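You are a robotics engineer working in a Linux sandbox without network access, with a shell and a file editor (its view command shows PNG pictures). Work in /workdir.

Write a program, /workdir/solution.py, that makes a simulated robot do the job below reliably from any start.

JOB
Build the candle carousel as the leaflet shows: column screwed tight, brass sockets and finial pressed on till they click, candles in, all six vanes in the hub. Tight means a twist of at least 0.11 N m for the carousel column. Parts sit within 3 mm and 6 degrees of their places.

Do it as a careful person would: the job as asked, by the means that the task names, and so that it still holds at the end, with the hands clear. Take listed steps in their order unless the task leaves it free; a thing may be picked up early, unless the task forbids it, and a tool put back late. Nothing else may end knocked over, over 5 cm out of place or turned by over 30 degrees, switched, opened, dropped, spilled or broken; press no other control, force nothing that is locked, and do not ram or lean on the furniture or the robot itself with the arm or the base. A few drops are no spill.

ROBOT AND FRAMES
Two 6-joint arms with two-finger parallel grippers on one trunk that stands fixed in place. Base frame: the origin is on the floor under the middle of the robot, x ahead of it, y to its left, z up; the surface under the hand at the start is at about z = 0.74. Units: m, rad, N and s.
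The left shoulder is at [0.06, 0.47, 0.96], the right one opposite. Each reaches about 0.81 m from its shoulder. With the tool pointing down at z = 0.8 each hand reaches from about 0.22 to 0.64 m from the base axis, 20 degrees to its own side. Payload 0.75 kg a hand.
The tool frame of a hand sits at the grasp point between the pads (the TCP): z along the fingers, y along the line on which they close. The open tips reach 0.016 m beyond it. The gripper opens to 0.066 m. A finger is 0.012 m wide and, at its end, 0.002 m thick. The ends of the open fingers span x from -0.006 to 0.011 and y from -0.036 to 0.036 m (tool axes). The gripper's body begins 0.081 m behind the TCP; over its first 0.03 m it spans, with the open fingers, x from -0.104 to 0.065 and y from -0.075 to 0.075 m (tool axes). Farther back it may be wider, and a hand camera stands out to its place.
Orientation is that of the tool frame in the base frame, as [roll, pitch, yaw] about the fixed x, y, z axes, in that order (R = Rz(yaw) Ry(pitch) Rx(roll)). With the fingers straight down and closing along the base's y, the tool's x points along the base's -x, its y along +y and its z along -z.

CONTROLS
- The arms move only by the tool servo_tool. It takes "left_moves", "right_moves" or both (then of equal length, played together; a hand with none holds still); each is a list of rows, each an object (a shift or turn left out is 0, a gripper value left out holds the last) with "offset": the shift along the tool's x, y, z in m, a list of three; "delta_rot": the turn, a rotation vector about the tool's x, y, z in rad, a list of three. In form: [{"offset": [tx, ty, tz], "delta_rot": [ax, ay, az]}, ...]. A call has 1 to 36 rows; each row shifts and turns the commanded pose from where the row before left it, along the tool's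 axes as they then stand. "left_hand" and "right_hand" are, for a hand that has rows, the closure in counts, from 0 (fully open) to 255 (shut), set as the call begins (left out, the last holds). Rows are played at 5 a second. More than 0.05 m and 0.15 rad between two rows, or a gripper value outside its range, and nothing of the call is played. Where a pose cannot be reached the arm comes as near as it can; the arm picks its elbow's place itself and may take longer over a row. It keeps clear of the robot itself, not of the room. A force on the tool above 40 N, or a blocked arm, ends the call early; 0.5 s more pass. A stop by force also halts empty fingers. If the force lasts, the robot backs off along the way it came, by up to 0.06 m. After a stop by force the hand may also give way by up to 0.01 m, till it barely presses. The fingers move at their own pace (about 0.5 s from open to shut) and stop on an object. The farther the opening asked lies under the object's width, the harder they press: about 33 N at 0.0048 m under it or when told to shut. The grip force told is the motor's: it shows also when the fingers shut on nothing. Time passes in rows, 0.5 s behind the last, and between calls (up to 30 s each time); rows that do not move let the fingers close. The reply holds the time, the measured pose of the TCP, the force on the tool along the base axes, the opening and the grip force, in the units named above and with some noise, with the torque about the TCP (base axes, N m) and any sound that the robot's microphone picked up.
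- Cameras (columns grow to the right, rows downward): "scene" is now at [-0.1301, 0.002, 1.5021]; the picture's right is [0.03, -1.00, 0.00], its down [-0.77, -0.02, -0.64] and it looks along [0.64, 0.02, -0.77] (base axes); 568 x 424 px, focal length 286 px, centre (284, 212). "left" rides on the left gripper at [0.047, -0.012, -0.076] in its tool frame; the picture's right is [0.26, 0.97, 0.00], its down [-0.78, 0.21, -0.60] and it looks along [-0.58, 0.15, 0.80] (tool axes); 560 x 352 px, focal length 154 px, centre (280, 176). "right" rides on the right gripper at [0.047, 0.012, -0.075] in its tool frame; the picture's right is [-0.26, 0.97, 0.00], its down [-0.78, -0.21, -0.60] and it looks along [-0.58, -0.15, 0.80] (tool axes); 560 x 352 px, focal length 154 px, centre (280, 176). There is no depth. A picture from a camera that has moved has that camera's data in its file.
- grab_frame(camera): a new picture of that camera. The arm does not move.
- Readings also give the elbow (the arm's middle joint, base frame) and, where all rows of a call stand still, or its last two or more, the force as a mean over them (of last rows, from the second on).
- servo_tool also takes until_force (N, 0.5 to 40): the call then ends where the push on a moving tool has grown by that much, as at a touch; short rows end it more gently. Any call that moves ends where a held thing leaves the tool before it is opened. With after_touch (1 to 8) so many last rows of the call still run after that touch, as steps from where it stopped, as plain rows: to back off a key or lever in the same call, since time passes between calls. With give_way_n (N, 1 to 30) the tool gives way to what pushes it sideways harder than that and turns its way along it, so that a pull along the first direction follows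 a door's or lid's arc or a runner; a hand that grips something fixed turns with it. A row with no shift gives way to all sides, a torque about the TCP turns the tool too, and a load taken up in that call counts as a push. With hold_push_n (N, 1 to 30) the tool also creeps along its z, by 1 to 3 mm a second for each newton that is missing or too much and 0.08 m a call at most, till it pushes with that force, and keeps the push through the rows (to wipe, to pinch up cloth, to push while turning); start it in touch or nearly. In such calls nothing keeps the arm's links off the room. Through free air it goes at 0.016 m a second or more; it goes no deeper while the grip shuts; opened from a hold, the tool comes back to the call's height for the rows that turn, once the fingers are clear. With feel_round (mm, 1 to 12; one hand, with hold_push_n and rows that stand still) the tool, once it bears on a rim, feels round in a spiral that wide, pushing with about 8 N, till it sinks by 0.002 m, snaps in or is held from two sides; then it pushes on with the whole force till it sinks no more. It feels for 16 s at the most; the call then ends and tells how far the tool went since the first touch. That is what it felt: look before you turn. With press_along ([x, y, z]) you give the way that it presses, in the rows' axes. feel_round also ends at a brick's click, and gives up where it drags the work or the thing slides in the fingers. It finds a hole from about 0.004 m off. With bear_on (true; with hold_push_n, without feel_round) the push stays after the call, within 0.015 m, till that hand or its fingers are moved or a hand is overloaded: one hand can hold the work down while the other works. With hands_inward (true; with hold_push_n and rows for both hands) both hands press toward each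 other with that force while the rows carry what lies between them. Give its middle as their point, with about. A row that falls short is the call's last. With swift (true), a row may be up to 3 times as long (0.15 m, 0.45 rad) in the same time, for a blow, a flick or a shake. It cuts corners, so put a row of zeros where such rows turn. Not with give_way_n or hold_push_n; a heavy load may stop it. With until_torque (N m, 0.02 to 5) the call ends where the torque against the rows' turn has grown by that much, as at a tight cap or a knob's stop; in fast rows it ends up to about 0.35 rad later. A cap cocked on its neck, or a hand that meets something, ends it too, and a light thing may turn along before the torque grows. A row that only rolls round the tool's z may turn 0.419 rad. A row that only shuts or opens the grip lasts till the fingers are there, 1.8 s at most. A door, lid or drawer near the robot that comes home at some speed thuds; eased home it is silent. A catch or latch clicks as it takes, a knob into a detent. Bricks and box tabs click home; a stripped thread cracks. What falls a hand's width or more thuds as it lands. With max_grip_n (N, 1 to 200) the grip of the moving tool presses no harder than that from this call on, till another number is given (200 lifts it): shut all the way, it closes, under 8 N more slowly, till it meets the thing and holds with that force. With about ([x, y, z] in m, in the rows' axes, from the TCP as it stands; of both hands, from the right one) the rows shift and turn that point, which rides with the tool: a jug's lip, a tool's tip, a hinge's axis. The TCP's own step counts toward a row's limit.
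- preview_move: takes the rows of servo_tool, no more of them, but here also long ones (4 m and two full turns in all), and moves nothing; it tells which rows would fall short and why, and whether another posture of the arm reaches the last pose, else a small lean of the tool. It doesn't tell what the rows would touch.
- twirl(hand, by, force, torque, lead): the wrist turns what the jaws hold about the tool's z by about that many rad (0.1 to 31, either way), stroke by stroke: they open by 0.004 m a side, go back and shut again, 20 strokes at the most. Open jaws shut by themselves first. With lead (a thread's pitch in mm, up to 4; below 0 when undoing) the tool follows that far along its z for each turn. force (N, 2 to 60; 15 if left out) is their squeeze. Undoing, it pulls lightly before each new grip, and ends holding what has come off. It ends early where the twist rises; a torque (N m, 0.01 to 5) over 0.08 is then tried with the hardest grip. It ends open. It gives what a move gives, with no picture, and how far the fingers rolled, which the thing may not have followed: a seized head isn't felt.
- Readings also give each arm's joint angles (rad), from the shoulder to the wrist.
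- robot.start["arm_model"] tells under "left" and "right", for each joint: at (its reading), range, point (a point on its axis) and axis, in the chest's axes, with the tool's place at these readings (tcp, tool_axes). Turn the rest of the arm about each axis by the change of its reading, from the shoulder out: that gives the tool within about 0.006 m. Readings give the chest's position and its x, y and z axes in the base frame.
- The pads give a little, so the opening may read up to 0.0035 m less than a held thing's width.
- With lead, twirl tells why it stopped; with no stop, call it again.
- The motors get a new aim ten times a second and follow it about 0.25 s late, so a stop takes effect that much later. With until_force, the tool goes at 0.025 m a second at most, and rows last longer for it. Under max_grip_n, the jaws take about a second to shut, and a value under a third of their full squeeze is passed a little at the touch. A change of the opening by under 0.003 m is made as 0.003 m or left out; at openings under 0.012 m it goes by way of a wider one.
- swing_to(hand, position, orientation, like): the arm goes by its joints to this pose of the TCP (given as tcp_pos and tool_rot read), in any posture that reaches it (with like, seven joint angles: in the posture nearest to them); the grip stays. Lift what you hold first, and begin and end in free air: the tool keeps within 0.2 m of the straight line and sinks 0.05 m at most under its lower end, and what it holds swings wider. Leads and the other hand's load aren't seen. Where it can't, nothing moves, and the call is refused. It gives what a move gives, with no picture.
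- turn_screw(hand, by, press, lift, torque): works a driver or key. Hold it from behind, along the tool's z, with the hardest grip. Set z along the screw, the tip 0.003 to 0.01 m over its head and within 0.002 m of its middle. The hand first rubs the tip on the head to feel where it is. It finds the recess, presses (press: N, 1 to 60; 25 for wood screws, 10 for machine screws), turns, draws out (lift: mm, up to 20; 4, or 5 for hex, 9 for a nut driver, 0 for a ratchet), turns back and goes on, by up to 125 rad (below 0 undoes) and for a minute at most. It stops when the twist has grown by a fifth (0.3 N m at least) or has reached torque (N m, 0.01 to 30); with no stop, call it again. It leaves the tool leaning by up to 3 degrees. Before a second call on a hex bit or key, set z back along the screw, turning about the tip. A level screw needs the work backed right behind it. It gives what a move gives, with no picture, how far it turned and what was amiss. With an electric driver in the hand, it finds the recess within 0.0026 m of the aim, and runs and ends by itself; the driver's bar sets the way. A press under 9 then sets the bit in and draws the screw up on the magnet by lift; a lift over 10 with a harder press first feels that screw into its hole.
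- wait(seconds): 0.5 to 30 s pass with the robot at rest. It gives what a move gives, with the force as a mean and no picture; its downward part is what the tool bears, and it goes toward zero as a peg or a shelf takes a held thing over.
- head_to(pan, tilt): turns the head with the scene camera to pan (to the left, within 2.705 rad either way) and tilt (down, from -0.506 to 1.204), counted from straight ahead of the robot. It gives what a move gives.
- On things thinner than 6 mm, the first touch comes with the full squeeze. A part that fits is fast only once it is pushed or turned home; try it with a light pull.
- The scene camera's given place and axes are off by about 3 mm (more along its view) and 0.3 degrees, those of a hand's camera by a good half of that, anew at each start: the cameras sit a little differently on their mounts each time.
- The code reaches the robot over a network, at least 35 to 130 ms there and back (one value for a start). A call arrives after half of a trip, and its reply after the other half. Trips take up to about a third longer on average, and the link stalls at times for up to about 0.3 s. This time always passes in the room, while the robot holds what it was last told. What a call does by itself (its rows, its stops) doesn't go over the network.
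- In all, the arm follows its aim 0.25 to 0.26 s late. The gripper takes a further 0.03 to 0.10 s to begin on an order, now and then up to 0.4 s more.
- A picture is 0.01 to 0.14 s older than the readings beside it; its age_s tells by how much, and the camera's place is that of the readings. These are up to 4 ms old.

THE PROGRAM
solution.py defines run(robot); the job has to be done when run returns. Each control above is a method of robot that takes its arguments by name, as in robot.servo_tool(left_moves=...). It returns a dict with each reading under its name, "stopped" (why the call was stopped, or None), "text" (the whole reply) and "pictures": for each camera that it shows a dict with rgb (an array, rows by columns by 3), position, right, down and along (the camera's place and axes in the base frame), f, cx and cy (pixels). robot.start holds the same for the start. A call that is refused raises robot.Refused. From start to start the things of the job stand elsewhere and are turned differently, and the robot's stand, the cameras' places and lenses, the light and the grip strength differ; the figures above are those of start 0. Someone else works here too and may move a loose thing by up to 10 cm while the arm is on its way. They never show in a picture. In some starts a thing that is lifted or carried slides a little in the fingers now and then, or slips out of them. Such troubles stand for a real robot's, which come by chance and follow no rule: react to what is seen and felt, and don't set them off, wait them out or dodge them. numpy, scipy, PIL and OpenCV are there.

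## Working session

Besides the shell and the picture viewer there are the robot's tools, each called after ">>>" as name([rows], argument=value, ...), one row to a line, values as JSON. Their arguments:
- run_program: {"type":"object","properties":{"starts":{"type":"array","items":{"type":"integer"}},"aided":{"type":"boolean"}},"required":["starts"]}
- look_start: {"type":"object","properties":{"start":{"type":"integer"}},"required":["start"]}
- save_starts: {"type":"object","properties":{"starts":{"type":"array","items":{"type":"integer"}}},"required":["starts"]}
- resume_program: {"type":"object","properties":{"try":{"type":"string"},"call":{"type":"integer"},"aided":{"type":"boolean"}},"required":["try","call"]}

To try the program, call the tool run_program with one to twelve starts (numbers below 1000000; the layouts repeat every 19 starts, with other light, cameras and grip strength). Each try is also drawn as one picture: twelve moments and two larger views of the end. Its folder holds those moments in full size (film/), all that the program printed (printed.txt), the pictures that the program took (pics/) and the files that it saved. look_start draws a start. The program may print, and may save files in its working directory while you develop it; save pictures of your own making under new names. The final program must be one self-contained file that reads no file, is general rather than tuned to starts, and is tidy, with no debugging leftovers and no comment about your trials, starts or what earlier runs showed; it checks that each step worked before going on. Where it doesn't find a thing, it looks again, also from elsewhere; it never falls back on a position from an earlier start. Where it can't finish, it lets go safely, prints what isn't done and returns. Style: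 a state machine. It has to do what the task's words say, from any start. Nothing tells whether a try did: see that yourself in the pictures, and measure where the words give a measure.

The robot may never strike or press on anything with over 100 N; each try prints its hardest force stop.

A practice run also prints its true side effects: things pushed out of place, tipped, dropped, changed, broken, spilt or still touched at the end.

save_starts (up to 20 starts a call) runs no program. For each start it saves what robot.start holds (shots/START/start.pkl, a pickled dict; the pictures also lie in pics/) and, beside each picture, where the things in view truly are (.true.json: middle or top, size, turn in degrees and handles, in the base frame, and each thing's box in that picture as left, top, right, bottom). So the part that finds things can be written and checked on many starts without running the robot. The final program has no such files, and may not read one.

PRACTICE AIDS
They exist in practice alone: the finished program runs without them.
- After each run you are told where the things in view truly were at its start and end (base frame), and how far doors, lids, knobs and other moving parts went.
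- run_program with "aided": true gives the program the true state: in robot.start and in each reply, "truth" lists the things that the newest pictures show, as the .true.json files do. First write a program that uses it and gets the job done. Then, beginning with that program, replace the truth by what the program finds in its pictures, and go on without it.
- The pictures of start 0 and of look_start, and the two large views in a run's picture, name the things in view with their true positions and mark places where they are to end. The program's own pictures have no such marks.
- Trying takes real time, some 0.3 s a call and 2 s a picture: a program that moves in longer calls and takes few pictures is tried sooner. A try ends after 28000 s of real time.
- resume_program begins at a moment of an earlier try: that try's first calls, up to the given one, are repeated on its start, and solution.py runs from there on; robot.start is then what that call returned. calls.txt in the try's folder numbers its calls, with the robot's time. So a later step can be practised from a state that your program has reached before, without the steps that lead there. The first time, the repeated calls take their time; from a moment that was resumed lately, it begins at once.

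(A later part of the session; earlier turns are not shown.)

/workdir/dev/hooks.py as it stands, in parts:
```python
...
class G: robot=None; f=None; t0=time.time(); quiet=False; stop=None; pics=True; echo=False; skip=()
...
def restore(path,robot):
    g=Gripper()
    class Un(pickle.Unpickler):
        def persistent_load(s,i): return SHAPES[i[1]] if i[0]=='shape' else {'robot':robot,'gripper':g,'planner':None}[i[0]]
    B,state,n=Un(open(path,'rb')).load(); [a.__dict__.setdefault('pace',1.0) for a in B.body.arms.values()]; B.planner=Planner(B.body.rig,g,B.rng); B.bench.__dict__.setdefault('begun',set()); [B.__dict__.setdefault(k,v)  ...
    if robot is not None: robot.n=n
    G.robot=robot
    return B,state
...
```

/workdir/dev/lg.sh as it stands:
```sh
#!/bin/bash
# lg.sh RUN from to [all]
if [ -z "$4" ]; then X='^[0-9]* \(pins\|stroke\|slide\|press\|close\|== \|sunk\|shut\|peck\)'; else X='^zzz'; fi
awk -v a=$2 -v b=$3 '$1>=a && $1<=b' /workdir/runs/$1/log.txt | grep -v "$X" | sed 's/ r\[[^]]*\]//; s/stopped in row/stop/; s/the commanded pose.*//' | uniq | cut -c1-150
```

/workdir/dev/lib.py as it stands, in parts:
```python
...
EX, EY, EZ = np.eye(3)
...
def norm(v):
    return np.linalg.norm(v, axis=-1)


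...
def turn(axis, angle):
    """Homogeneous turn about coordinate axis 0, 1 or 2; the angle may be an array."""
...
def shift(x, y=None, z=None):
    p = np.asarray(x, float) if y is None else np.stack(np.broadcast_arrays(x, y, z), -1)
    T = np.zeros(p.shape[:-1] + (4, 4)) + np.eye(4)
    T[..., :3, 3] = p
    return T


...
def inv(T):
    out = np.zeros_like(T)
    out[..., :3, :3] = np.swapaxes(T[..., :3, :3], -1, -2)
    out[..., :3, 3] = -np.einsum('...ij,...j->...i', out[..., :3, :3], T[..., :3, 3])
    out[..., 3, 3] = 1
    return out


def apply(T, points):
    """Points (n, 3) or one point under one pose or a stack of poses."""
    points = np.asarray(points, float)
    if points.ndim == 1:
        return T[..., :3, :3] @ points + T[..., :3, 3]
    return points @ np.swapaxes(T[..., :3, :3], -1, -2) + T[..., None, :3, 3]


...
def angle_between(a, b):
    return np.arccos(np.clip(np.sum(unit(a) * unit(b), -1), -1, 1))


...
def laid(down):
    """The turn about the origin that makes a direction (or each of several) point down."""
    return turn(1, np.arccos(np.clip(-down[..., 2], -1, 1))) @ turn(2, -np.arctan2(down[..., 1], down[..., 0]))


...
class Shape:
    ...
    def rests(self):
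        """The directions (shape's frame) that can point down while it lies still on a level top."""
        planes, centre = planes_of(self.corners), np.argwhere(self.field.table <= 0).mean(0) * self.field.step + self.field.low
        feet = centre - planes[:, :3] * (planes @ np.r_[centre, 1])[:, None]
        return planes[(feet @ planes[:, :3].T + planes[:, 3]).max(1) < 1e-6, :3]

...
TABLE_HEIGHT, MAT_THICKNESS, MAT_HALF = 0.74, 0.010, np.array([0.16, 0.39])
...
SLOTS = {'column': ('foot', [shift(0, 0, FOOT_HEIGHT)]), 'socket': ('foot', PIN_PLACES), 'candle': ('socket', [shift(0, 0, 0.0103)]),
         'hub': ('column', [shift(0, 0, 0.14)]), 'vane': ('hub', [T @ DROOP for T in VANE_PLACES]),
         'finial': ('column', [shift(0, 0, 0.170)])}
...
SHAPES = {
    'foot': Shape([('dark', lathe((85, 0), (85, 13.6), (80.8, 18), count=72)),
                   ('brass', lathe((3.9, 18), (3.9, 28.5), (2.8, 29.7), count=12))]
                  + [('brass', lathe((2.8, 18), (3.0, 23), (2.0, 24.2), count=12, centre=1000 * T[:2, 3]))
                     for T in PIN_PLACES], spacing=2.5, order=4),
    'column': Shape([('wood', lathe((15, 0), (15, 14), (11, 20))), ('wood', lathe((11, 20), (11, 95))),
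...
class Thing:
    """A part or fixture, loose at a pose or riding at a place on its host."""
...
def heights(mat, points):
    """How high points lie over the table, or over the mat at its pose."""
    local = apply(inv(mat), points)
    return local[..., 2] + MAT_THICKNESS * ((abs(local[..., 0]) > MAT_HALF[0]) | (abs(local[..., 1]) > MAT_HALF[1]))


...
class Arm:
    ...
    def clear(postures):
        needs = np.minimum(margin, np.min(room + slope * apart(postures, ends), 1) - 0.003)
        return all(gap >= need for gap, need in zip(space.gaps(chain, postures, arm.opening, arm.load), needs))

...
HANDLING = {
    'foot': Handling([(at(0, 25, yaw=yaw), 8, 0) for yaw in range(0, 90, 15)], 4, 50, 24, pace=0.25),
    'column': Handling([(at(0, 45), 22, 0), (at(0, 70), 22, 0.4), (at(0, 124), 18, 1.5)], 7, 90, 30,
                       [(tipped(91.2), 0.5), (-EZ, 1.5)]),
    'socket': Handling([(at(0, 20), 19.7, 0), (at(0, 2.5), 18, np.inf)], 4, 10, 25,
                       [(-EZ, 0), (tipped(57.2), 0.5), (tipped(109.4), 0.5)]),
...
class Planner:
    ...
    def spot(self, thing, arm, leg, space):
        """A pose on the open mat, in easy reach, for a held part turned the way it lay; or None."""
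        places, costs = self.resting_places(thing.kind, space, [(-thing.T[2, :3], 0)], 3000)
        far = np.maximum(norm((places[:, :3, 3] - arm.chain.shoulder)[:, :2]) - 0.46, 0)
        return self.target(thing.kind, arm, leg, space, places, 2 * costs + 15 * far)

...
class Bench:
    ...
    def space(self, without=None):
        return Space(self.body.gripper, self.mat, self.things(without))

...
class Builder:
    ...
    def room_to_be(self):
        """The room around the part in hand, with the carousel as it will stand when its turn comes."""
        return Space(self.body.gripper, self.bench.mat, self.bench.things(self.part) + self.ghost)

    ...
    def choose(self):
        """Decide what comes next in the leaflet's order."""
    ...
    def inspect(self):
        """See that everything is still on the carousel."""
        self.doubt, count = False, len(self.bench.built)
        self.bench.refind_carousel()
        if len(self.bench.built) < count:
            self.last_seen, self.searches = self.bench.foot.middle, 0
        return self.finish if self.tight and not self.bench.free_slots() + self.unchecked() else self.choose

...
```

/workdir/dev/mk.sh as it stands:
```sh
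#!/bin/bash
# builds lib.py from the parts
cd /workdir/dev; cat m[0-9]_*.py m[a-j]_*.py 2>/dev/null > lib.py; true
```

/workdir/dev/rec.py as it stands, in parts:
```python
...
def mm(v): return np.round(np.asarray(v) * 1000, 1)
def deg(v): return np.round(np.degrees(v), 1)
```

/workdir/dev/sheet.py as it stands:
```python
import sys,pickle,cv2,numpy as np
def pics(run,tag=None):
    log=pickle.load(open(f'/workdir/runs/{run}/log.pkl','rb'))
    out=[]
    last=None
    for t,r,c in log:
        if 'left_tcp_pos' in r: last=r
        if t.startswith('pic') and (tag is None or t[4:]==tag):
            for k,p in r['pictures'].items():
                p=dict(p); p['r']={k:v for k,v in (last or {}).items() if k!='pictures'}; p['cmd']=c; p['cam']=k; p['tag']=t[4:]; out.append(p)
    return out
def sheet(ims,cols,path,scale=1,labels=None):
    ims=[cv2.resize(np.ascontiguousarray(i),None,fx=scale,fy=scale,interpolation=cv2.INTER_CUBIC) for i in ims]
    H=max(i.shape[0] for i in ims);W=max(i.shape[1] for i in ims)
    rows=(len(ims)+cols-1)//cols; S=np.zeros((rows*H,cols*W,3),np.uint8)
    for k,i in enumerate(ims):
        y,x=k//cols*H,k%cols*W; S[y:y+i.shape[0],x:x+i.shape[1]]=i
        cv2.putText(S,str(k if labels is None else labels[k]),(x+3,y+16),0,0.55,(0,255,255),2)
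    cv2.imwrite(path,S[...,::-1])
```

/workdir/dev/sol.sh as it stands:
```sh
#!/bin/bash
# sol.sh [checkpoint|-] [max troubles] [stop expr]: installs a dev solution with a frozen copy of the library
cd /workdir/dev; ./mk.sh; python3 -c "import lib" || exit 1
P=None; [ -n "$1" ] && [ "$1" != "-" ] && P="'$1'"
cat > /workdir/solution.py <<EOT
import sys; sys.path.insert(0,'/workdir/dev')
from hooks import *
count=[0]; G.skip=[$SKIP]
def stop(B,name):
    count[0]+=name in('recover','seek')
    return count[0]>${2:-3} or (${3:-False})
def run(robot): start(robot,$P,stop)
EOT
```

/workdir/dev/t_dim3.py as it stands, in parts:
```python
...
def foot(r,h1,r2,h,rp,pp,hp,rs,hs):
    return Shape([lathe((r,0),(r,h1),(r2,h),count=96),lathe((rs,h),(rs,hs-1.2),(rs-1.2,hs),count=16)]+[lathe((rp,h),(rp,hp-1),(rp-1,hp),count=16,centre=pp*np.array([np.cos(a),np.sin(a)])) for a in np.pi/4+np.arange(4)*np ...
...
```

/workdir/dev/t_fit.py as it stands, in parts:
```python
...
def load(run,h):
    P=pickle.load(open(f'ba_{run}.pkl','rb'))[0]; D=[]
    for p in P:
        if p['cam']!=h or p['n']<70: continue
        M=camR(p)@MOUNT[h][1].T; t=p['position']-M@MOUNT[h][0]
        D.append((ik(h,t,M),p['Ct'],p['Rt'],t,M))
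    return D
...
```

```bash
cd /workdir; python3 - <<'E'
import cv2,glob,numpy as np,json
fs=sorted(glob.glob('runs/046_start50/pics/*.png'),key=lambda f:int(f.split('/')[-1].split('_')[0]))
for f in fs:
    n=int(f.split('/')[-1].split('_')[0])
    if n>700:
        j=json.load(open(f[:-3]+'json'))
        print(f.split('/')[-1][:-4],np.round(j['position'],3),np.round(j['along'],2),end=' | ')
E
```

```text
702_right [ 0.298 -0.289  0.881] [ 0.02  0.42 -0.91] | 704_right [ 0.367 -0.292  0.896] [ 0.02  0.42 -0.91] | 706_right [ 0.323 -0.213  0.875] [ 0.01  0.42 -0.91] | 711_right [ 0.36  -0.276  0.869] [ 0.02  0.35 -0.94] | 717_right [ 0.362 -0.278  0.885] [ 0.02  0.35 -0.94] | 719_right [ 0.367 -0.272  0.886] [ 0.06  0.35 -0.94] | 731_right [ 0.342 -0.258  0.876] [-0.11  0.6  -0.79] | 734_right [ 0.294 -0.275  0.879] [-0.11  0.61 -0.79] | 736_right [ 0.39  -0.302  0.88 ] [-0.11  0.6  -0.79] | 741_right [ 0.401 -0.296  0.862] [-0.24  0.57 -0.79] | 745_right [ 0.4   -0.296  0.878] [-0.24  0.57 -0.79] | 747_right [ 0.356 -0.294  0.88 ] [ 0.15  0.59 -0.79] | 757_right [ 0.339 -0.25   0.879] [ 0.27  0.71 -0.65] | 759_right [ 0.288 -0.253  0.875] [ 0.27  0.71 -0.65] | 761_right [ 0.395 -0.318  0.896] [ 0.28  0.71 -0.65] | 766_right [ 0.344 -0.303  0.858] [ 0.21  0.65 -0.73] | 770_right [ 0.344 -0.303  0.875] [ 0.21  0.65 -0.73] | 772_right [ 0.423 -0.202  0.877] [-0.52 -0.4  -0.76] | 783_right [ 0.416 -0.2    0.899] [-0.35 -0.34 -0.87] | 785_right [ 0.343 -0.197  0.894] [-0.35 -0.33 -0.87] | 787_right [ 0.368 -0.253  0.889] [-0.35 -0.33 -0.88] | 792_right [ 0.407 -0.215  0.87 ] [-0.36 -0.3  -0.88] | 796_right [ 0.405 -0.216  0.885] [-0.37 -0.32 -0.87] | 798_right [ 0.341 -0.221  0.887] [ 0.37 -0.31 -0.88] | 809_right [ 0.36  -0.268  0.915] [ 0.04  0.12 -0.99] | 811_right [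 0.325 -0.212  0.878] [ 0.04  0.12 -0.99] | 813_right [ 0.339 -0.152  0.909] [ 0.03  0.12 -0.99] | 819_right [ 0.332 -0.265  0.865] [ 0.17  0.24 -0.95] | 823_right [ 0.337 -0.266  0.886] [ 0.17  0.25 -0.95] | 825_right [ 0.336 -0.248  0.885] [ 0.23  0.2  -0.95] | 835_right [ 0.411 -0.216  0.907] [ 0.4  -0.35 -0.85] | 837_right [ 0.336 -0.237  0.889] [ 0.4  -0.35 -0.85] | 839_right [ 0.303 -0.269  0.889] [ 0.4  -0.35 -0.85] | 844_right [ 0.335 -0.204  0.863] [ 0.37 -0.46 -0.81] | 849_right [ 0.336 -0.205  0.88 ] [ 0.36 -0.47 -0.8 ] | 851_right [ 0.347 -0.09   0.879] [ 0.37  0.49 -0.79] | 862_right [ 0.349 -0.107  0.881] [ 0.33  0.52 -0.79] | 864_right [ 0.318 -0.009  0.892] [ 0.33  0.52 -0.79] | 866_right [ 0.382 -0.028  0.883] [ 0.33  0.52 -0.79] | 871_right [ 0.368 -0.077  0.855] [ 0.28  0.56 -0.78] | 875_right [ 0.367 -0.077  0.868] [ 0.28  0.56 -0.78] | 877_right [ 0.367 -0.084  0.871] [ 0.12  0.61 -0.78] | 889_left [0.322 0.044 0.858] [ 0.34 -0.74 -0.57] | 891_left [ 0.285 -0.052  0.878] [ 0.35 -0.74 -0.57] | 893_left [ 0.362 -0.017  0.879] [ 0.35 -0.74 -0.57] | 898_left [0.348 0.006 0.848] [ 0.27 -0.71 -0.65] | 906_left [0.348 0.007 0.86 ] [ 0.26 -0.7  -0.66] | 908_left [0.372 0.332 0.865] [ 0.75  0.08 -0.65] | 919_left [0.395 0.28  0.881] [ 0.64 -0.05 -0.76] | 921_left [0.414 0.344 0.881] [ 0.64 -0.05 -0.77] | 923_left [0.42  0.394 0.883] [ 0.64 -0.05 -0.77] | 928_left [0.381 0.346 0.856] [ 0.63  0.01 -0.77] | 933_left [0.381 0.345 0.872] [ 0.63  0.01 -0.77] | 935_left [0.383 0.248 0.868] [ 0.64  0.07 -0.77] | 945_left [0.42  0.292 0.881] [ 0.71  0.01 -0.7 ] | 947_left [0.437 0.244 0.885] [ 0.72  0.01 -0.7 ] | 949_left [0.339 0.247 0.872] [ 0.71  0.   -0.7 ] | 955_left [0.405 0.237 0.861] [ 0.63  0.06 -0.78] | 960_left [0.405 0.237 0.876] [ 0.62  0.07 -0.78] | 962_left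 [0.404 0.352 0.878] [ 0.62 -0.06 -0.78] | 972_left [0.427 0.343 0.885] [ 0.63 -0.1  -0.77] | 974_left [0.453 0.397 0.888] [ 0.63 -0.1  -0.77] | 976_left [0.352 0.38  0.888] [ 0.62 -0.1  -0.78] | 981_left [0.388 0.356 0.856] [ 0.7  -0.05 -0.71] | 987_left [0.388 0.356 0.872] [ 0.7  -0.06 -0.71] | 989_left [0.393 0.304 0.874] [ 0.71  0.03 -0.71] | 1000_left [0.34  0.326 0.88 ] [ 0.64 -0.03 -0.76] | 1002_left [0.417 0.312 0.88 ] [ 0.65 -0.04 -0.76] | 1004_left [0.404 0.244 0.881] [ 0.65 -0.04 -0.76] | 1009_left [0.382 0.308 0.855] [ 0.74  0.   -0.67] | 1015_left [0.383 0.31  0.87 ] [ 0.74  0.01 -0.68] | 1017_left [0.391 0.252 0.873] [ 0.7   0.25 -0.67] | 1029_left [0.425 0.265 0.885] [ 0.67  0.41 -0.62] | 1031_left [0.439 0.198 0.88 ] [ 0.66  0.42 -0.62] | 1033_left [0.342 0.217 0.868] [ 0.67  0.41 -0.62] | 1038_left [0.388 0.251 0.852] [ 0.66  0.37 -0.65] | 1042_left [0.389 0.252 0.868] [ 0.66  0.37 -0.65] | 1044_left [0.401 0.337 0.874] [ 0.59 -0.47 -0.65] | 1055_left [0.365 0.349 0.886] [ 0.6  -0.26 -0.76] | 1057_left [0.453 0.304 0.886] [ 0.6  -0.26 -0.76] | 1059_left [0.424 0.254 0.892] [ 0.6  -0.26 -0.76] | 1061_left [0.408 0.296 0.879] [ 0.53 -0.35 -0.77] | 1063_left [0.433 0.369 0.885] [ 0.54 -0.35 -0.77] | 1065_left [0.35  0.364 0.876] [ 0.53 -0.35 -0.77] | 1070_left [0.392 0.346 0.856] [ 0.45 -0.44 -0.78] | 1074_left [0.392 0.346 0.872] [ 0.45 -0.43 -0.78] | 1077_left [0.383 0.259 0.871] [ 0.62  0.18 -0.77] | 1087_left [0.404 0.298 0.885] [ 0.66  0.31 -0.69] | 1089_left [0.425 0.226 0.876] [ 0.66  0.31 -0.69] | 1091_left [0.388 0.184 0.871] [ 0.66  0.3  -0.68] | 1096_left [0.382 0.259 0.852] [ 0.66  0.17 -0.73] | 1100_left [0.383 0.259 0.868] [ 0.66  0.17 -0.73] | 1102_left [0.388 0.326 0.87 ] [ 0.62  0.26 -0.74] | 
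```

```bash
cd /workdir/dev; cat t_hard.py; cat t_plan.py; ls ../runs/045_start42/s | tr '\n' ' '; python3 - <<'E'
from lib import *
for k in HANDLING:
    print(k,np.unique(np.round(np.degrees(np.arccos(-SHAPES[k].rests[:,2])))), len(SHAPES[k].rests))
print(SHAPES['vane'].rests.round(2))
E
```

```text
from dv import load,surveys
from hooks import *
class R: n=0; Refused=KeyError
View.hiders=[]
G.robot=R; G.pics=False; G.f=open('/dev/null','w')
def setup(run):
    _,S=load(None,f'/workdir/dev/data/S_{run}.pkl'); B=Builder.__new__(Builder); B.rng=np.random.default_rng(0); B.body=Body.__new__(Body); b=B.body; b.arms=S.arms; b.rig=S.rig; b.gripper=Gripper(); b.busy=None
    B.bench=be=Bench(b,B.rng); B.planner=Planner(b.rig,b.gripper,B.rng)
    be.mat=mat=Thing('mat',S.mat); be.foot.place=S.foot; be.fixtures=[Thing('racks',np.eye(4),mat),Thing('other kit',np.eye(4),mat),Thing('trunk',np.eye(4)),Thing('leaflet',pickle.load(open(f'data/L_{run}.pkl','rb')))]
    be.loose=[Thing(k,T) for k,T,s in pickle.load(open(f'data/D_{run}.pkl','rb'))]
    return B,S
if __name__=='__main__':
  ims=[]
  for run in surveys():
    B,S=setup(run); be=B.bench; P=B.planner; mat=be.mat
    for p in be.loose:
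        T=p.T@turn(2,np.arctan2(p.T[2,1],p.T[2,0])) if not p.shape.order else p.T; c=P.reach_costs(p.kind,T[None],mat.T)[0]; g=P.grips[p.kind]
        order=list(SLOTS); sp=Space(B.body.gripper,mat,be.fixtures+[o for o in be.loose if order.index(o.kind)>order.index(p.kind)]); ok=[]
        for k,cl,s in sorted(np.argwhere(np.isfinite(c)).tolist(),key=lambda i:c[tuple(i)]):
            if np.isfinite(P.crowding(p.kind,sp,P.chains[k],T@g.poses[cl,s],g.widths[cl],g.openings[cl])): ok.append(c[k,cl,s])
            if len(ok)>3: break
        if len(ok)<=3 and not (p.kind=='vane' and len(ok)>1):
            print(len(ims),run[4:],p.kind,mm(apply(inv(mat.T),p.middle)),'down',(-p.T[2,:3]).round(2),'dist',[round(norm((p.middle-ch.shoulder)[:2]),2) for ch in P.chains],'reach',np.isfinite(c).sum(),'free',np.round(ok,1))
            t0=time.time(); L=P.rough_plan(p,sp)
            if L: W=p.T@L.grip; print('    rough',L.hand,round(L.cost,1),'open',mm(L.opening),'lean',deg(angle_between(W[:3,2],-EZ)),'y in part',L.grip[:3,1].round(2),'tilt y',deg(np.arcsin(W[2,1])),'tip',mm(apply(L.grip,Gripper.TIP)),f'{time.time()-t0:.1f}s')
            v=best_views(S.V,p.middle[None],2)[0]; ims.append(draw(v,[(p.shape,p.T)],2,None,75))
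  sheet(ims,4,'/workdir/v/a.png')
from dv import load,surveys
from hooks import *
class R: n=0; Refused=KeyError
G.robot=R; G.pics=False; G.f=open('/dev/null','w')
for run in (surveys()[int(sys.argv[1])::int(sys.argv[2])] if len(sys.argv[1])<3 else sys.argv[1:]):
    _,S=load(None,f'/workdir/dev/data/S_{run}.pkl'); B=Builder.__new__(Builder); B.rng=np.random.default_rng(0); B.body=Body.__new__(Body); b=B.body; b.arms=S.arms; b.rig=S.rig; b.gripper=Gripper(); b.busy=None
    B.bench=be=Bench(b,B.rng); B.planner=Planner(b.rig,b.gripper,B.rng); B.model=None; B.sited=False; B.tight=True; B.part=B.slot=B.leg=None; B.ghost=[]; B.cleared=[]; B.searches=9; B.seated={}; B.moved=set(); B.doubt=False; B.attempts=collections.Counter()
    be.mat=mat=Thing('mat',S.mat); be.foot.place=S.foot; be.fixtures=[Thing('racks',np.eye(4),mat),Thing('other kit',np.eye(4),mat),Thing('trunk',np.eye(4)),Thing('leaflet',pickle.load(open(f'data/L_{run}.pkl','rb')))]
    be.loose=[Thing(k,T) for k,T,s in pickle.load(open(f'data/D_{run}.pkl','rb'))]
    for a in b.arms.values(): a.load=None
    st=B.choose; o=[]; t0=time.time(); G.echo=len(sys.argv[1])>2
    try:
      for n in range(150):
        if st==B.approach: B.moved.add(B.part)
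        if st==B.screw: B.tight=True; st=B.choose
        elif st==B.approach and B.leg.rough:
            p=B.part; o.append(f"{p.kind[:2]}~{B.leg.hand[0].upper()}{B.leg.cost:.1f}"); sp_=B.planner.spot(p,B.arm,B.leg,B.room_to_be()); p.place=p.place if sp_ is None else sp_; o[-1]+='!'*(sp_ is None); st=B.choose
            if sum('~' in x for x in o)>5: break
        elif st==B.approach:
            leg,p=B.leg,B.part; c=B.planner.steps[2]; stp=B.planner.steps[0]; hard=max(c[s] for s in stp[:2])
            o.append(f"{p.kind[:2]}{'^' if B.ghost else '' if leg.final else '>'}{leg.hand[0].upper()}"+(f'{hard:.1f}' if hard>1.5 else ''))
            if leg.final and p is not be.foot: be.loose.remove(p); be.built.append(B.slot); B.seated[B.slot]=True
            else: p.place=leg.target; B.sited|=p is be.foot
            st=B.choose
        elif st==B.inspect: break
        else: st=st()
    except Trouble as e: o.append(f'TROUBLE {e}')
    T=B.model[0].T; print(run[4:],f'{time.time()-t0:.0f}s',mm(apply(inv(mat.T),T[:3,3])[:2]),round(min(norm((T[:3,3]-a.chain.shoulder)[:2]) for a in b.arms.values()),2),len(o),*o,flush=True)
if len(sys.argv[1])>2:
    P=B.planner; p=B.part; T=p.T@turn(2,np.arctan2(p.T[2,1],p.T[2,0])) if not p.shape.order else p.T; c=P.reach_costs(p.kind,np.array([T,B.slot.T]),mat.T); g=P.grips[p.kind]; sp=be.space(p)
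    print(p.kind,mm(apply(inv(mat.T),p.middle)),'finite',np.isfinite(c).sum((2,3)).tolist())
    for i,X in enumerate((T,B.slot.T)):
        for k in (0,1):
            o=[]
            for cl in range(len(g.poses)):
                best=min([c[i,k,cl,s]+P.crowding(p.kind,sp,P.chains[k],X@g.poses[cl,s],g.widths[cl],g.openings[cl]) for s in np.flatnonzero(np.isfinite(c[i,k,cl]))],default=np.nan)
                if best==best: o.append(f'{cl}:{best:.1f}')
            print(i,k,*o)
0064_choose.pkl 0093_choose.pkl 0118_choose.pkl 0134_mount.pkl 0158_choose.pkl 0158_screw.pkl 0273_choose.pkl 0298_choose.pkl 0313_mount.pkl 0342_choose.pkl 0348_choose.pkl 0358_choose.pkl 0384_choose.pkl 0401_mount.pkl 0429_choose.pkl 0444_mount.pkl 0473_choose.pkl 0502_choose.pkl 0520_mount.pkl 0553_choose.pkl 0590_choose.pkl 0614_mount.pkl 0639_choose.pkl 0673_choose.pkl 0693_mount.pkl 0723_choose.pkl 0759_choose.pkl 0782_mount.pkl 0811_choose.pkl 0845_choose.pkl 0870_mount.pkl 0899_choose.pkl 0928_choose.pkl 0946_mount.pkl 0974_choose.pkl 0993_mount.pkl 1022_choose.pkl 1043_mount.pkl 1066_choose.pkl 1087_mount.pkl 1110_choose.pkl 1133_mount.pkl 1194_mount.pkl 1222_choose.pkl 1250_choose.pkl 1286_choose.pkl 1306_mount.pkl 1337_choose.pkl 1368_choose.pkl 1390_mount.pkl 1447_mount.pkl 1486_choose.pkl 1486_recover.pkl 1489_choose.pkl 1489_inspect.pkl 1501_choose.pkl 1501_recover.pkl 1504_choose.pkl 1504_inspect.pkl 1516_choose.pkl 1516_recover.pkl 1519_choose.pkl 1519_inspect.pkl 1531_choose.pkl 1537_choose.pkl 1537_recover.pkl 1540_choose.pkl 1540_inspect.pkl 1552_choose.pkl 1552_recover.pkl 1555_choose.pkl 1555_inspect.pkl 1567_choose.pkl 1593_choose.pkl 1619_choose.pkl 1635_mount.pkl 1672_choose.pkl 1672_inspect.pkl foot [  0.  90. 180.] 74
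column [  0.  91. 180.] 34
socket [  0.  57. 109. 180.] 66
candle [  0.  90. 180.] 26
hub [  0.  90. 180.] 8
vane [ 30.  37.  64.  86.  90. 167.] 7
finial [  0.  90. 180.] 34
[[-1.   -0.    0.  ]
 [-0.11  0.99 -0.07]
 [ 0.   -0.6  -0.8 ]
 [ 0.   -0.22  0.98]
 [ 0.    0.9  -0.44]
 [ 0.17  0.47 -0.87]
 [ 1.   -0.    0.  ]]
```

```bash
cd /workdir/dev; cat > t_rest.py <<'E'
"""t_rest.py kinds n seed: plan every way of lying, offline"""
from hooks import *
import glob
class R: n=0; Refused=KeyError
G.pics=False; G.f=open('/dev/null','w')
kinds=sys.argv[1].split(','); N=int(sys.argv[2]); rng=np.random.default_rng(int(sys.argv[3]))
runs=sorted(glob.glob('/workdir/runs/04[45]_start*'))
for i in range(N):
    run=runs[rng.integers(len(runs))]; B,_=restore(sorted(glob.glob(run+'/s/*inspect.pkl'))[-1],R); be=B.bench; G.robot=R
    kind=kinds[i%len(kinds)]; sh=SHAPES[kind]; order=list(SLOTS)
    same=[s for s in be.parts if s.kind==kind]; slot=same[rng.integers(len(same))]
    be.built=[s for s in be.parts if s is be.foot or order.index(s.kind)<=order.index(kind) and s is not slot]; be.loose=[]
    sp=be.space(); tree=cKDTree(sp.points[sp.points[:,2]>be.mat.T[2,3]+.003][:,:2])
    tilts=np.round(np.degrees(np.arccos(-sh.rests[:,2]))); ok=[t for t in np.unique(tilts) if not (t==180 and kind in('finial','candle','column') or kind=='vane' and t==90)]
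    tilt=float(sys.argv[4]) if len(sys.argv)>4 else ok[rng.integers(len(ok))]; down=sh.rests[rng.choice(np.flatnonzero(tilts==tilt))]
    while True:
        T=be.mat.T@shift(rng.uniform(-.19,.2),rng.uniform(-.45,.45),0)@turn(2,rng.uniform(0,6.3))@laid(down[None])[0]
        P=apply(T,sh.skin); T=shift(0,0,-heights(be.mat.T,P).min())@T; L=apply(inv(be.mat.T),P); on=np.all(abs(L[:,:2])<MAT_HALF,1)
        if tree.query(P[:,:2])[0].min()>.01 and on.all()==on.any() and apply(inv(be.mat.T),apply(T,sh.middle))[0]>-.19: break
    p=Thing(kind,T); be.loose=[p]; B.searches=9; B.doubt=False; B.tight=True; B.attempts.clear(); B.seated={s:True for s in be.built}
    head=f"{run[-11:]} {kind} t{tilt:.0f} @{mm(apply(inv(be.mat.T),p.middle)[:2]).round()} dfoot {1000*norm((p.middle-be.foot.middle)[:2]):.0f}"; o=[]; t0=time.time()
    for n in range(10):
        try: st=B.choose()
        except Trouble as e:
            o.append('NOWAY')
            if o[-3:]==['NOWAY']*3: break
            continue
        leg=B.leg
        if leg.rough:
            sp_=B.planner.spot(p,B.arm,leg,B.room_to_be()); p.place=p.place if sp_ is None else sp_; o.append('~'+'!'*(sp_ is None))
        elif leg.final: o.append(f'IN{leg.cost:.1f}'); break
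        else: p.place=leg.target; o.append(f'{leg.hand[0]}{leg.cost:.1f}>t{deg(angle_between(p.T[:3,2],EZ)):.0f}')
    print('ok  ' if o[-1][:2]=='IN' else 'FAIL',head,*o,f'{time.time()-t0:.0f}s',flush=True)
E
(OMP_NUM_THREADS=1 python3 t_rest.py socket 10 1 180 > /tmp/a.txt 2>&1 &  OMP_NUM_THREADS=1 python3 t_rest.py socket,finial,hub,vane,candle,column 48 2 > /tmp/b.txt 2>&1; wait); cat /tmp/a.txt /tmp/b.txt
```

```text
ok   045_start36 socket t180 @[ 181. -320.] dfoot 219 r10.3>t109 l5.2>t57 IN1.4 2s
ok   044_start40 socket t180 @[-25. 295.] dfoot 464 l9.8>t109 l5.1>t57 IN1.3 2s
ok   045_start38 socket t180 @[-179.  228.] dfoot 226 l10.8>t109 r6.1>t57 IN1.3 2s
FAIL 045_start42 socket t180 @[ 118. -177.] dfoot 270 NOWAY NOWAY NOWAY 0s
ok   045_start45 socket t180 @[ -33. -267.] dfoot 115 r10.1>t109 l5.2>t57 IN1.4 2s
ok   044_start22 socket t180 @[-81. -13.] dfoot 169 l9.7>t109 l5.6>t57 IN1.4 2s
ok   045_start39 socket t180 @[93. 37.] dfoot 271 ~ l9.4>t110 r5.2>t57 IN1.3 4s
ok   045_start39 socket t180 @[188.  14.] dfoot 328 NOWAY NOWAY ~ r10.1>t109 l5.2>t57 IN1.3 3s
ok   044_start48 socket t180 @[113. 102.] dfoot 339 l9.4>t109 l5.1>t57 IN1.3 2s
ok   044_start48 socket t180 @[ 16. -37.] dfoot 171 l9.4>t109 l5.1>t57 IN1.3 2s
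ok   045_start42 socket t0 @[  94. -281.] dfoot 338 r4.2>t0 IN0.4 1s
ok   044_start40 finial t90 @[74. 67.] dfoot 257 l12.2>t90 l6.2>t0 IN0.8 6s
ok   045_start39 hub t90 @[-15. 118.] dfoot 293 r12.5>t90 l5.7>t0 IN0.4 2s
ok   045_start38 vane t86 @[   2. -252.] dfoot 288 r9.3>t49 IN3.2 1s
ok   045_start37 candle t90 @[  41. -151.] dfoot 195 r6.6>t0 IN0.2 2s
ok   044_start22 column t0 @[-151. -415.] dfoot 256 IN1.5 0s
ok   045_start37 socket t57 @[ 113. -428.] dfoot 479 r3.9>t0 IN0.3 1s
FAIL 045_start36 finial t0 @[193. -49.] dfoot 234 NOWAY NOWAY NOWAY 8s
ok   044_start40 hub t0 @[-187. -317.] dfoot 218 IN0.2 0s
ok   045_start39 vane t86 @[ 233. -408.] dfoot 400 r15.0>t49 l8.5>t30 IN1.8 2s
ok   044_start40 candle t90 @[ 98. 334.] dfoot 519 l6.4>t0 IN0.1 2s
ok   045_start42 column t0 @[-169.  429.] dfoot 428 IN1.5 0s
ok   045_start42 socket t0 @[  88. -277.] dfoot 332 r3.9>t0 IN0.2 1s
ok   045_start37 finial t0 @[-149. -447.] dfoot 483 r7.7>t0 IN2.0 3s
ok   045_start42 hub t180 @[-110. -218.] dfoot 232 r12.0>t90 IN3.7 1s
ok   045_start36 vane t64 @[237. 399.] dfoot 632 l15.3>t49 l7.9>t30 IN1.9 2s
ok   044_start32 candle t90 @[26. 77.] dfoot 157 l11.0>t90 l6.2>t0 IN0.3 6s
ok   044_start43 column t0 @[ 32. 414.] dfoot 610 IN1.7 0s
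ok   045_start44 socket t109 @[ -96. -211.] dfoot 110 r10.5>t109 l5.6>t57 IN1.3 2s
ok   045_start45 finial t0 @[ 64. 406.] dfoot 591 l11.1>t0 r6.5>t0 IN2.2 10s
ok   044_start40 hub t0 @[74. -6.] dfoot 192 l3.9>t0 IN0.2 1s
ok   045_start36 vane t86 @[-116. -479.] dfoot 315 r13.8>t49 l8.0>t30 IN2.0 2s
ok   044_start35 candle t0 @[-130.  -61.] dfoot 122 IN0.3 0s
ok   044_start35 column t91 @[54. 32.] dfoot 245 IN1.9 0s
ok   044_start32 socket t0 @[  62. -253.] dfoot 260 r4.1>t0 IN0.4 1s
ok   044_start35 finial t90 @[-74. 215.] dfoot 388 l6.5>t0 IN1.1 3s
ok   045_start44 hub t0 @[-105. -430.] dfoot 330 IN0.3 0s
ok   044_start40 vane t37 @[-58. 161.] dfoot 332 l7.9>t30 IN2.1 1s
ok   045_start42 candle t0 @[  78. -108.] dfoot 195 l4.5>t0 IN0.1 2s
ok   045_start39 column t91 @[62. 74.] dfoot 282 IN3.0 0s
ok   045_start37 socket t180 @[124. 420.] dfoot 430 l11.2>t109 l5.5>t57 IN1.3 2s
ok   045_start37 finial t90 @[187. 203.] dfoot 292 l10.6>t90 l5.7>t0 IN0.6 6s
ok   044_start43 hub t0 @[-114. -438.] dfoot 255 IN0.2 0s
ok   044_start22 vane t37 @[ 61. 437.] dfoot 627 l11.4>t49 IN3.5 1s
ok   045_start44 candle t90 @[-52.  56.] dfoot 161 r6.3>t0 IN0.3 2s
ok   045_start42 column t91 @[65. 24.] dfoot 142 IN2.8 0s
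ok   044_start40 socket t0 @[ 19. 447.] dfoot 618 l3.3>t0 IN0.3 1s
ok   044_start35 finial t0 @[-180. -406.] dfoot 254 IN1.0 1s
ok   044_start48 hub t180 @[-19. 112.] dfoot 296 l12.0>t90 IN3.6 1s
ok   045_start36 vane t37 @[ -44. -452.] dfoot 268 IN2.1 0s
ok   045_start36 candle t90 @[ 94. 235.] dfoot 433 l6.2>t0 IN0.1 2s
ok   045_start42 column t91 @[ 69. 297.] dfoot 320 IN1.8 0s
ok   044_start43 socket t180 @[-112.   16.] dfoot 204 r9.7>t109 l5.1>t57 IN1.3 2s
ok   044_start43 finial t0 @[  69. -375.] dfoot 241 IN0.7 1s
ok   045_start42 hub t0 @[  -6. -148.] dfoot 175 IN1.3 0s
ok   044_start43 vane t86 @[-12.  21.] dfoot 217 l9.3>t49 IN2.9 1s
ok   045_start39 candle t90 @[-98. 410.] dfoot 577 l6.0>t0 IN0.1 2s
ok   044_start43 column t91 @[-45. -19.] dfoot 169 IN2.1 0s
```

```bash
cd /workdir/dev; mkdir -p bak/046; cp final.py bak/046/; ./sol.sh - 20 "name=='choose' and (B.attempts['set_down']>5 or sum(p.kind=='socket' for p in B.bench.built)==4)"
```

```text
(no output)
```

>>> run_program(starts=[50], aided=true)

```text
start 50: the program ran to its end; ended at 531 s after 359 calls; force stops 0; side effects: none; picture: runs/047_start50/film.png
truly, at the start (base frame, m): carousel foot middle [0.553, 0.03, 0.766], turned -90.0 degrees; chime candle middle [0.393, -0.3, 0.79], turned -90.0 degrees; chime candle middle [0.463, -0.3, 0.79], turned -90.0 degrees; chime candle middle [0.533, -0.3, 0.79], turned -90.0 degrees; chime candle middle [0.603, -0.3, 0.79], turned -90.0 degrees; fan hub middle [0.477, -0.386, 0.75], turned -151.0 degrees; fan vane middle [0.32, 0.337, 0.747], turned 87.0 degrees; fan vane middle [0.342, 0.057, 0.753], turned -67.0 degrees; fan vane middle [0.323, 0.194, 0.751], turned 67.0 degrees; fan vane middle [0.568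, 0.35, 0.764], turned 0.0 degrees; fan vane middle [0.568, 0.275, 0.764], turned 0.0 degrees; fan vane middle [0.568, 0.2, 0.764], turned 0.0 degrees; carousel column middle [0.646, -0.098, 0.764], turned 142.0 degrees; candle socket middle [0.308, -0.178, 0.753], turned 88.0 degrees; candle socket middle [0.463, -0.15, 0.763], turned 47.0 degrees; candle socket middle [0.373, -0.125, 0.763], turned 177.0 degrees
truly, at the end (base frame, m): carousel foot middle [0.452, -0.159, 0.766], turned -142.0 degrees; chime candle middle [0.393, -0.3, 0.79], turned -90.0 degrees; chime candle middle [0.463, -0.3, 0.79], turned -90.0 degrees; chime candle middle [0.533, -0.3, 0.79], turned -90.0 degrees; chime candle middle [0.603, -0.3, 0.79], turned -90.0 degrees; fan hub middle [0.477, -0.386, 0.75], turned -151.0 degrees; fan vane middle [0.32, 0.337, 0.746], turned 87.0 degrees; fan vane middle [0.342, 0.057, 0.753], turned -67.0 degrees; fan vane middle [0.323, 0.194, 0.751], turned 67.0 degrees; fan vane middle [0.568, 0.35, 0.764], turned 0.0 degrees; fan vane middle [0.568, 0.275, 0.764], turned 0.0 degrees; carousel column middle [0.444, 0.233, 0.764], turned 0.0 degrees; candle socket middle [0.415, 0.097, 0.765], turned -49.0 degrees; candle socket middle [0.396, -0.031, 0.763], turned 61.0 degrees; candle socket middle [0.57, -0.229, 0.763], turned 160.0 degrees; candle socket middle [0.355, -0.391, 0.753], turned -6.0 degrees
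stopped at 359
calls 359 568s cpu 118s
```

```bash
cd /workdir; grep -E "plan|found|site|TROUBLE|refit" runs/047_start50/log.txt | cut -c1-200
```

```text
64 found [('hub', (1.31))] of 1
64 found [('candle', (1.25)), ('candle', (1.36)), ('candle', (1.31)), ('candle', (1.42))] of 4
64 found [('vane', (1.33)), ('vane', (1.3)), ('vane', (1.44)), ('vane', (1.31)), ('vane', (1.22)), ('vane', (1.18))] of 6
64 found [('column', (1.23))] of 1
64 found [('socket', (1.29)), ('socket', (1.35)), ('socket', (1.29)), ('socket', (1.37)), ('finial', (1.39))] of 5
64 == choose_site 116s
64 site [-45. -190.  0.] [(0.74), (0.498)]
64 == clear_site 116s
64 plan socket aside 3.3 w19.7 R0@[-35 -180]t0(0.0) R0@[81 -261]t0(0.1) R0@[81 -261]t0(0.1) R0(0.2)
70 refit socket [(1.53), (1.53)] d[0.4 -0.4 -0.8] r[0.1 -0.2 0. ]
70 plan socket aside 2.3 w19.7 R0@[-34 -181]t0(-1.0) R0@[-100 -61]t0(0.0) R0@[-100 -61]t0(0.0) R0(0.2)
91 == clear_site socket 176s
91 plan socket aside 9.1 w19.7 R20@[-178 -208]t110(0.5) R33@[-99 84]t57(0.5) L27@[-99 84]t57(0.3) L30@[-125 -103]t0(0.4) R0@[-125 -103]t0(0.1) R0(0.3)
97 refit socket [(1.45), (1.44)] d[0.6 -0.6 0.1] r[0.1 -0. -0.2]
97 plan socket aside 8.2 w19.7 R20@[-178 -208]t110(-0.5) R36@[-93 70]t57(0.7) L27@[-93 70]t57(0.3) L30@[-45 -71]t0(0.3) R0@[-45 -71]t0(0.3) R0(0.3)
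117 == clear_site socket 224s
117 plan socket aside 3.3 w19.7 R0@[-125 -155]t0(0.0) R0@[75 -256]t0(0.0) R0@[75 -256]t0(0.0) R0(0.2)
123 refit socket [(1.49), (1.48)] d[0.5 -0.3 -0.8] r[0.3 -0.3 0. ]
123 plan socket aside 2.3 w19.7 R0@[-124 -156]t0(-1.0) R0@[72 -261]t0(0.0) R0@[72 -261]t0(0.0) R0(0.2)
144 == clear_site socket 259s
144 plan finial aside 15.2 w15.2 R45@[-98 -206]t90(1.2) R45@[-80 20]t0(1.0) R15@[-80 20]t0(1.6) R15@[111 -275]t0(1.6) R0@[111 -275]t0(2.6) R0(0.4)
150 refit finial [(1.61), (1.6)] d[0.9 -0.4 0.7] r[-0.1 -0.2 0.4]
150 plan finial aside ROUGH right 0.4 @[-107.6 -197.9] open 36.5 lean 45.8 y [1.  0.04 0.08]
171 == clear_site finial 307s
171 plan foot 2.2 w8.0 R45@[55 0]t0(0.7) R45(0.7)
177 plan foot 1.2 w8.0 R45@[56 -1]t0(-0.3) R45(0.7)
199 plan column 6.7 w22.0 R29@[100 -205]t91(0.6) R29@[-31 -54]t91(0.5) L46@[-31 -54]t91(0.8) L45(1.0)
205 refit column [(1.29), (1.06)] d[0.7 -0.9 0.3] r[-0.2 0.1 0.2]
205 plan column 5.8 w22.0 R29@[101 -206]t91(-0.4) R29@[-22 -70]t91(0.5) L46@[-22 -70]t91(0.8) L45(1.0)
227 plan column 2.2 w22.0 L46@[-23 -71]t91(0.8) L45(1.0)
235 refit column [(1.33)] d[-1.5 -0.8 -0.6] r[-0. -0. -0.1]
235 plan column 1.3 w22.0 L46@[-24 -72]t91(-0.1) L45(1.0)
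254 plan column 2.3 w22.0 L46@[-59 322]t91(0.9) L45(1.0)
260 refit column [(1.22), (1.39)] d[-0.3 0.2 -0.4] r[-0.2 -0.  0.2]
260 plan column 1.3 w22.0 L46@[-59 323]t91(-0.1) L45(1.0)
280 plan column 2.3 w22.0 L46@[-53 320]t91(0.9) L45(1.0)
286 refit column [(1.11), (1.23)] d[0.7 0.7 -0.1] r[-0.1 0.  0.1]
286 plan column 1.3 w22.0 L46@[-52 321]t91(-0.1) L45(1.0)
306 plan column 2.3 w22.0 L46@[-61 305]t91(0.9) L45(1.0)
312 refit column [(1.23), (1.28)] d[2.2 -8.  0.7] r[0.1 0. -0.3]
312 plan column 1.3 w22.0 L46@[-59 297]t91(-0.1) L45(1.0)
333 plan column 2.3 w22.0 L46@[-56 338]t91(0.9) L45(1.0)
339 refit column [(1.17), (1.43)] d[0.  6.9 -0.4] r[-0.1 -0. -0.1]
339 plan column 1.3 w22.0 L46@[-56 344]t91(-0.1) L45(1.0)
```

```bash
cd /workdir/dev; ./lg.sh 047_start50 227 282 all | cut -c1-200; ls ../runs/047_start50/s; cat m7_way.py
```

```text
227 == choose column 400s
227 plan column 2.2 w22.0 L46@[-23 -71]t91(0.8) L45(1.0)
227 == approach column 400s
235 refit column [(1.33)] d[-1.5 -0.8 -0.6]
235 plan column 1.3 w22.0 L46@[-24 -72]t91(-0.1) L45(1.0)
235 == grasp column 410s
240 close 0.56 0.49 d[-0.  0.  0.1]
242 shut [-0.1 -0.7 -0.1] width 20.7 22.0
242 == lift column 417s
243 lift [-0.5 0.6 25.1] [6.32 -4.85 -4.42]
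244 held 0.5 48 d[-0.1 -0. -0.3] w 20.7 TRUE d[4.1 1. 1.2] tilt 91/91
244 == mount column 420s
244 == set_down column 420s
246 held 0.44 48 d[0.9 0. 0.3] w 20.7 TRUE d[5.2 -0.4 1.7] tilt 90/90
251 down [-1.9 0.2 -0.7]
254 == choose column 442s
254 plan column 2.3 w22.0 L46@[-59 322]t91(0.9) L45(1.0)
254 == approach column 442s
260 refit column [(1.22), (1.39)] d[-0.3 0.2 -0.4]
260 plan column 1.3 w22.0 L46@[-59 323]t91(-0.1) L45(1.0)
260 == grasp column 447s
265 close 0.6 0.5 d[-0.2 0.2 -0. ]
267 shut [-0.4 0.6 -0.9] width 20.7 22.0
267 == lift column 455s
268 lift [1.8 -1.3 29.1] [5.45 -4.49 -4.08]
269 held 0.45 47 d[0.6 0. -0.2] w 20.7 TRUE d[4.8 -0.6 1.2] tilt 91/91
269 == mount column 459s
269 == set_down column 459s
271 held 0.46 50 d[0.  0. -0.1] w 20.7 TRUE d[5.6 0.3 1.2] tilt 91/91
277 down [-1.5 -0.3 -0.7]
280 == choose column 474s
280 plan column 2.3 w22.0 L46@[-53 320]t91(0.9) L45(1.0)
280 == approach column 474s
0064_choose.pkl
0091_choose.pkl
0117_choose.pkl
0144_choose.pkl
0171_choose.pkl
0199_choose.pkl
0227_choose.pkl
0244_mount.pkl
0254_choose.pkl
0269_mount.pkl
0280_choose.pkl
0296_mount.pkl
0306_choose.pkl
0322_mount.pkl
0333_choose.pkl
0349_mount.pkl
0359_choose.pkl

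# ------------------------------------------------------ routes and lookouts

def strain(chain, q):
    """How awkward postures are; infinite where the arm cannot take them."""
    with np.errstate(invalid='ignore'):
        cost = (np.maximum(0, 0.9 - q[..., 2]) / 0.45) ** 2 + (np.maximum(0, 0.6 - q[..., 4]) / 0.3) ** 2 \
            + (np.maximum(0, q[..., 4] - 1.8) / 0.3) ** 2 + 0.3 * np.maximum(0, abs(q[..., 3]) - 1.2) ** 2 \
            + (np.maximum(0, q[..., 2] - 2.4) / 0.3) ** 2 + 0.02 * q[..., 5] ** 2
        fine = chain.allowed(q, 0.04) & (q[..., 2] > 0.42) & (q[..., 4] > 0.22) & (abs(q[..., 0]) < 1.9)
    return np.where(fine, cost, np.inf)


def route(arm, space, goal, rng, slope, margin=0.022):
    """Postures to pass on a clear way to a goal posture; None if there is none.
    From the little room that there may be at its ends, the room must grow at a slope up to the margin."""
    chain, ends = arm.chain, np.array([arm.goal, goal])
    room = np.minimum(list(space.gaps(chain, ends, arm.opening, arm.load)), 0.01 + 0.06 * slope)
    levers = np.array([0.55, 0.55, 0.35, 0.12, 0.2, 0.11])

    def apart(a, b):
        return norm((a[:, None] - b) * levers)

    def clear(postures):
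        needs = np.minimum(margin, np.min(room + slope * apart(postures, ends), 1) - 0.003)
        return all(gap >= need for gap, need in zip(space.gaps(chain, postures, arm.opening, arm.load), needs))

    def between(a, b):
        count = int(norm((b - a) * levers) / 0.012) + 1
        return a + rng.permutation(np.arange(0.5, count))[:, None] / count * (b - a)

    if clear(between(*ends)):
        return ends[1:]
    sizes = np.linspace(0.06, 1, 30)[:, None, None]
    steps = sizes * rng.uniform([-0.1, -0.1, 0.05], [0.1, 0.1, 0.3], (30, 2, 3))
    shifted = chain.inverse(shift(np.vstack([steps, steps * [1.6, 1.6, 0.15]])) @ chain.forward(ends))
    drawn_in = np.linspace(*ends, 3) + sizes * rng.uniform([-0.35, -0.9, -0.1, 0, 0, 0], [0.35, -0.1, 0.7, 0, 0, 0], (30, 3, 6))
    vias = np.vstack([shifted[np.isfinite(strain(chain, shifted))], *np.clip(drawn_in, chain.LOW + 0.15, chain.HIGH - 0.05)])
    stops = np.array([*ends] + [q for q in vias if clear(q[None])])
    lengths, checked = apart(stops, stops) + 0.04, set()
    for _ in range(1500):
        before, way = csgraph.dijkstra(lengths, indices=1, return_predecessors=True)[1], [0]
        if before[0] < 0:
            break
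        while way[-1] != 1:
            way.append(before[way[-1]])
        for a, b in zip(way, way[1:]):
            if (a, b) not in checked and not clear(between(stops[a], stops[b])):
                lengths[a, b] = lengths[b, a] = np.inf
                lengths[:, [a, b]] += 0.02
                break
            checked.add((a, b))
        else:
            return stops[way[1:]]
    return None


def sight(arm, tools, targets):
    """For tool poses, the targets' offsets from the camera and whether it would see them."""
    cameras = tools @ arm.seat
    local = apply(inv(cameras), targets)
    lens = arm.lens()
    pixels = local[..., :2] / np.maximum(local[..., 2:], 1e-3) * lens.f + lens.centre
    inside = np.all(abs(pixels - lens.centre) < lens.centre - 12, -1)
    if arm.load:
        shape, H = arm.load
        inside &= ~shape.hides(H, arm.seat[:3, 3], apply(inv(tools), targets).reshape(-1, 3)).reshape(inside.shape)
    return targets - cameras[:, None, :3, 3], inside & lens.sees(pixels, local[..., 2])


def tour(arm, postures):
    """The postures in a short order, from where the arm is."""
    order = [arm.goal]
    while postures:
        order.append(postures.pop(int(np.argmin(norm((np.array(postures) - order[-1]) * [3, 3, 2, 1, 1, 1])))))
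    return order[1:]


def glances(arm, space, T, targets, count, rng):
    """Postures near a tool pose, with the tool turned the same, whose pictures fix the targets' place best."""
    tools = T @ shift(rng.uniform([-0.06, -0.06, -0.07], [0.05, 0.06, 0.0], (400, 3)))
    postures = arm.chain.inverse(tools)
    keep = strain(arm.chain, postures) < strain(arm.chain, arm.chain.inverse(T)) + 1
    postures, (offsets, seen) = postures[keep], sight(arm, tools[keep], targets)
    way = unit(offsets.mean(1))
    gains = (seen.mean(1) ** 2 / norm(offsets.mean(1)) ** 2)[:, None, None] * (np.eye(3) - way[:, :, None] * way[:, None])
    known, chosen, free = 0.5 * np.eye(3), [], np.ones(len(postures), bool)
    while len(chosen) < count and free.any():
        best = np.where(free, np.trace(np.linalg.inv(known + gains), axis1=1, axis2=2), np.inf).argmin()
        free[best] = False
        if next(space.gaps(arm.chain, postures[best][None], arm.opening, arm.load)) > 0.016:
            free &= norm(way - way[best]) > 0.12
            known = known + gains[best]
            chosen.append(postures[best])
    return tour(arm, chosen)


def lookouts(arm, space, targets, count, rng, lowest, margin=0.03):
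    """Postures whose pictures together cover the targets, in a short order."""
    chain, n = arm.chain, 2500
    aims = targets[rng.integers(len(targets), size=n)]
    radial = np.arctan2(*(aims - chain.shoulder)[:, 1::-1].T)
    tools = hand_pose(aims, radial + rng.uniform(-1, 1, n), rng.uniform(0, 0.75, n), rng.uniform(-np.pi, np.pi, n))
    rays = unit(np.c_[rng.uniform(-0.7, 0.7, n), rng.uniform(-0.9, -0.2, n), np.ones(n)]) * rng.uniform(0.17, 0.36, (n, 1))
    tools = tools @ shift(-apply(arm.seat, rays))
    postures = chain.inverse(tools)
    keep = (strain(chain, postures) < 1.0) & (tools[:, 2, 3] > lowest)
    tools, postures = tools[keep], postures[keep]
    offsets, seen = sight(arm, tools, targets)
    detail = seen * np.maximum(0, -unit(offsets)[..., 2]) ** 2 * (0.2 / np.maximum(norm(offsets), 0.2)) ** 2
    covered, chosen, open_ = np.full(len(targets), 0.15), [], np.ones(len(tools), bool)
    while len(chosen) < count and open_.any():
        best = np.where(open_, np.sum(1 / covered - 1 / (covered + detail), 1), -1).argmax()
        open_[best] = False
        if next(space.gaps(chain, postures[best][None], arm.opening, arm.load)) >= margin:
            open_ &= norm(tools[:, :3, 3] - tools[best, :3, 3]) > 0.04
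            covered += detail[best]
            chosen.append(postures[best])
    return tour(arm, chosen)


class Body:
    """Both arms. One works while the other waits out at its side."""

    def __init__(self, robot, rng):
        self.robot, self.rng, self.rig, self.gripper = robot, rng, Rig(robot.start), Gripper()
        self.arms, self.busy = {hand: Arm(robot, hand, self.rig, self.gripper) for hand in HANDS}, None

    @staticmethod
    def waiting_posture(arm):
        return arm.chain.inverse(hand_pose([0.25, -0.66 * arm.chain.side, 1.05], -0.7 * arm.chain.side, 0.1))

    def travel(self, arm, posture, space, **options):
        if self.busy is not arm:
            self.park(space)
            arm.resync()
        self.busy = arm
        if not np.isfinite(strain(arm.chain, posture)):
            raise Trouble('a pose is out of reach')
        for slope in (0.25, 0.1, 0.03):
            stops = route(arm, space, posture, self.rng, slope)
            if stops is not None:
                if slope < 0.25: log('route slope', slope)  #dev
                path = [q for a, b in zip([arm.goal, *stops], stops) for q in [*arm.sweep(a, b), b]]
                return arm.follow(path[:-1], **options)
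        raise Trouble('there is no clear way')

    def park(self, space):
        if self.busy:
            self.travel(self.busy, self.waiting_posture(self.busy), space)
            self.busy = None

    def look_from(self, arm, postures, space):
        views = []
        for posture in postures:
            self.travel(arm, posture, space, rest=2)
            views.append(arm.look())
        return views
```

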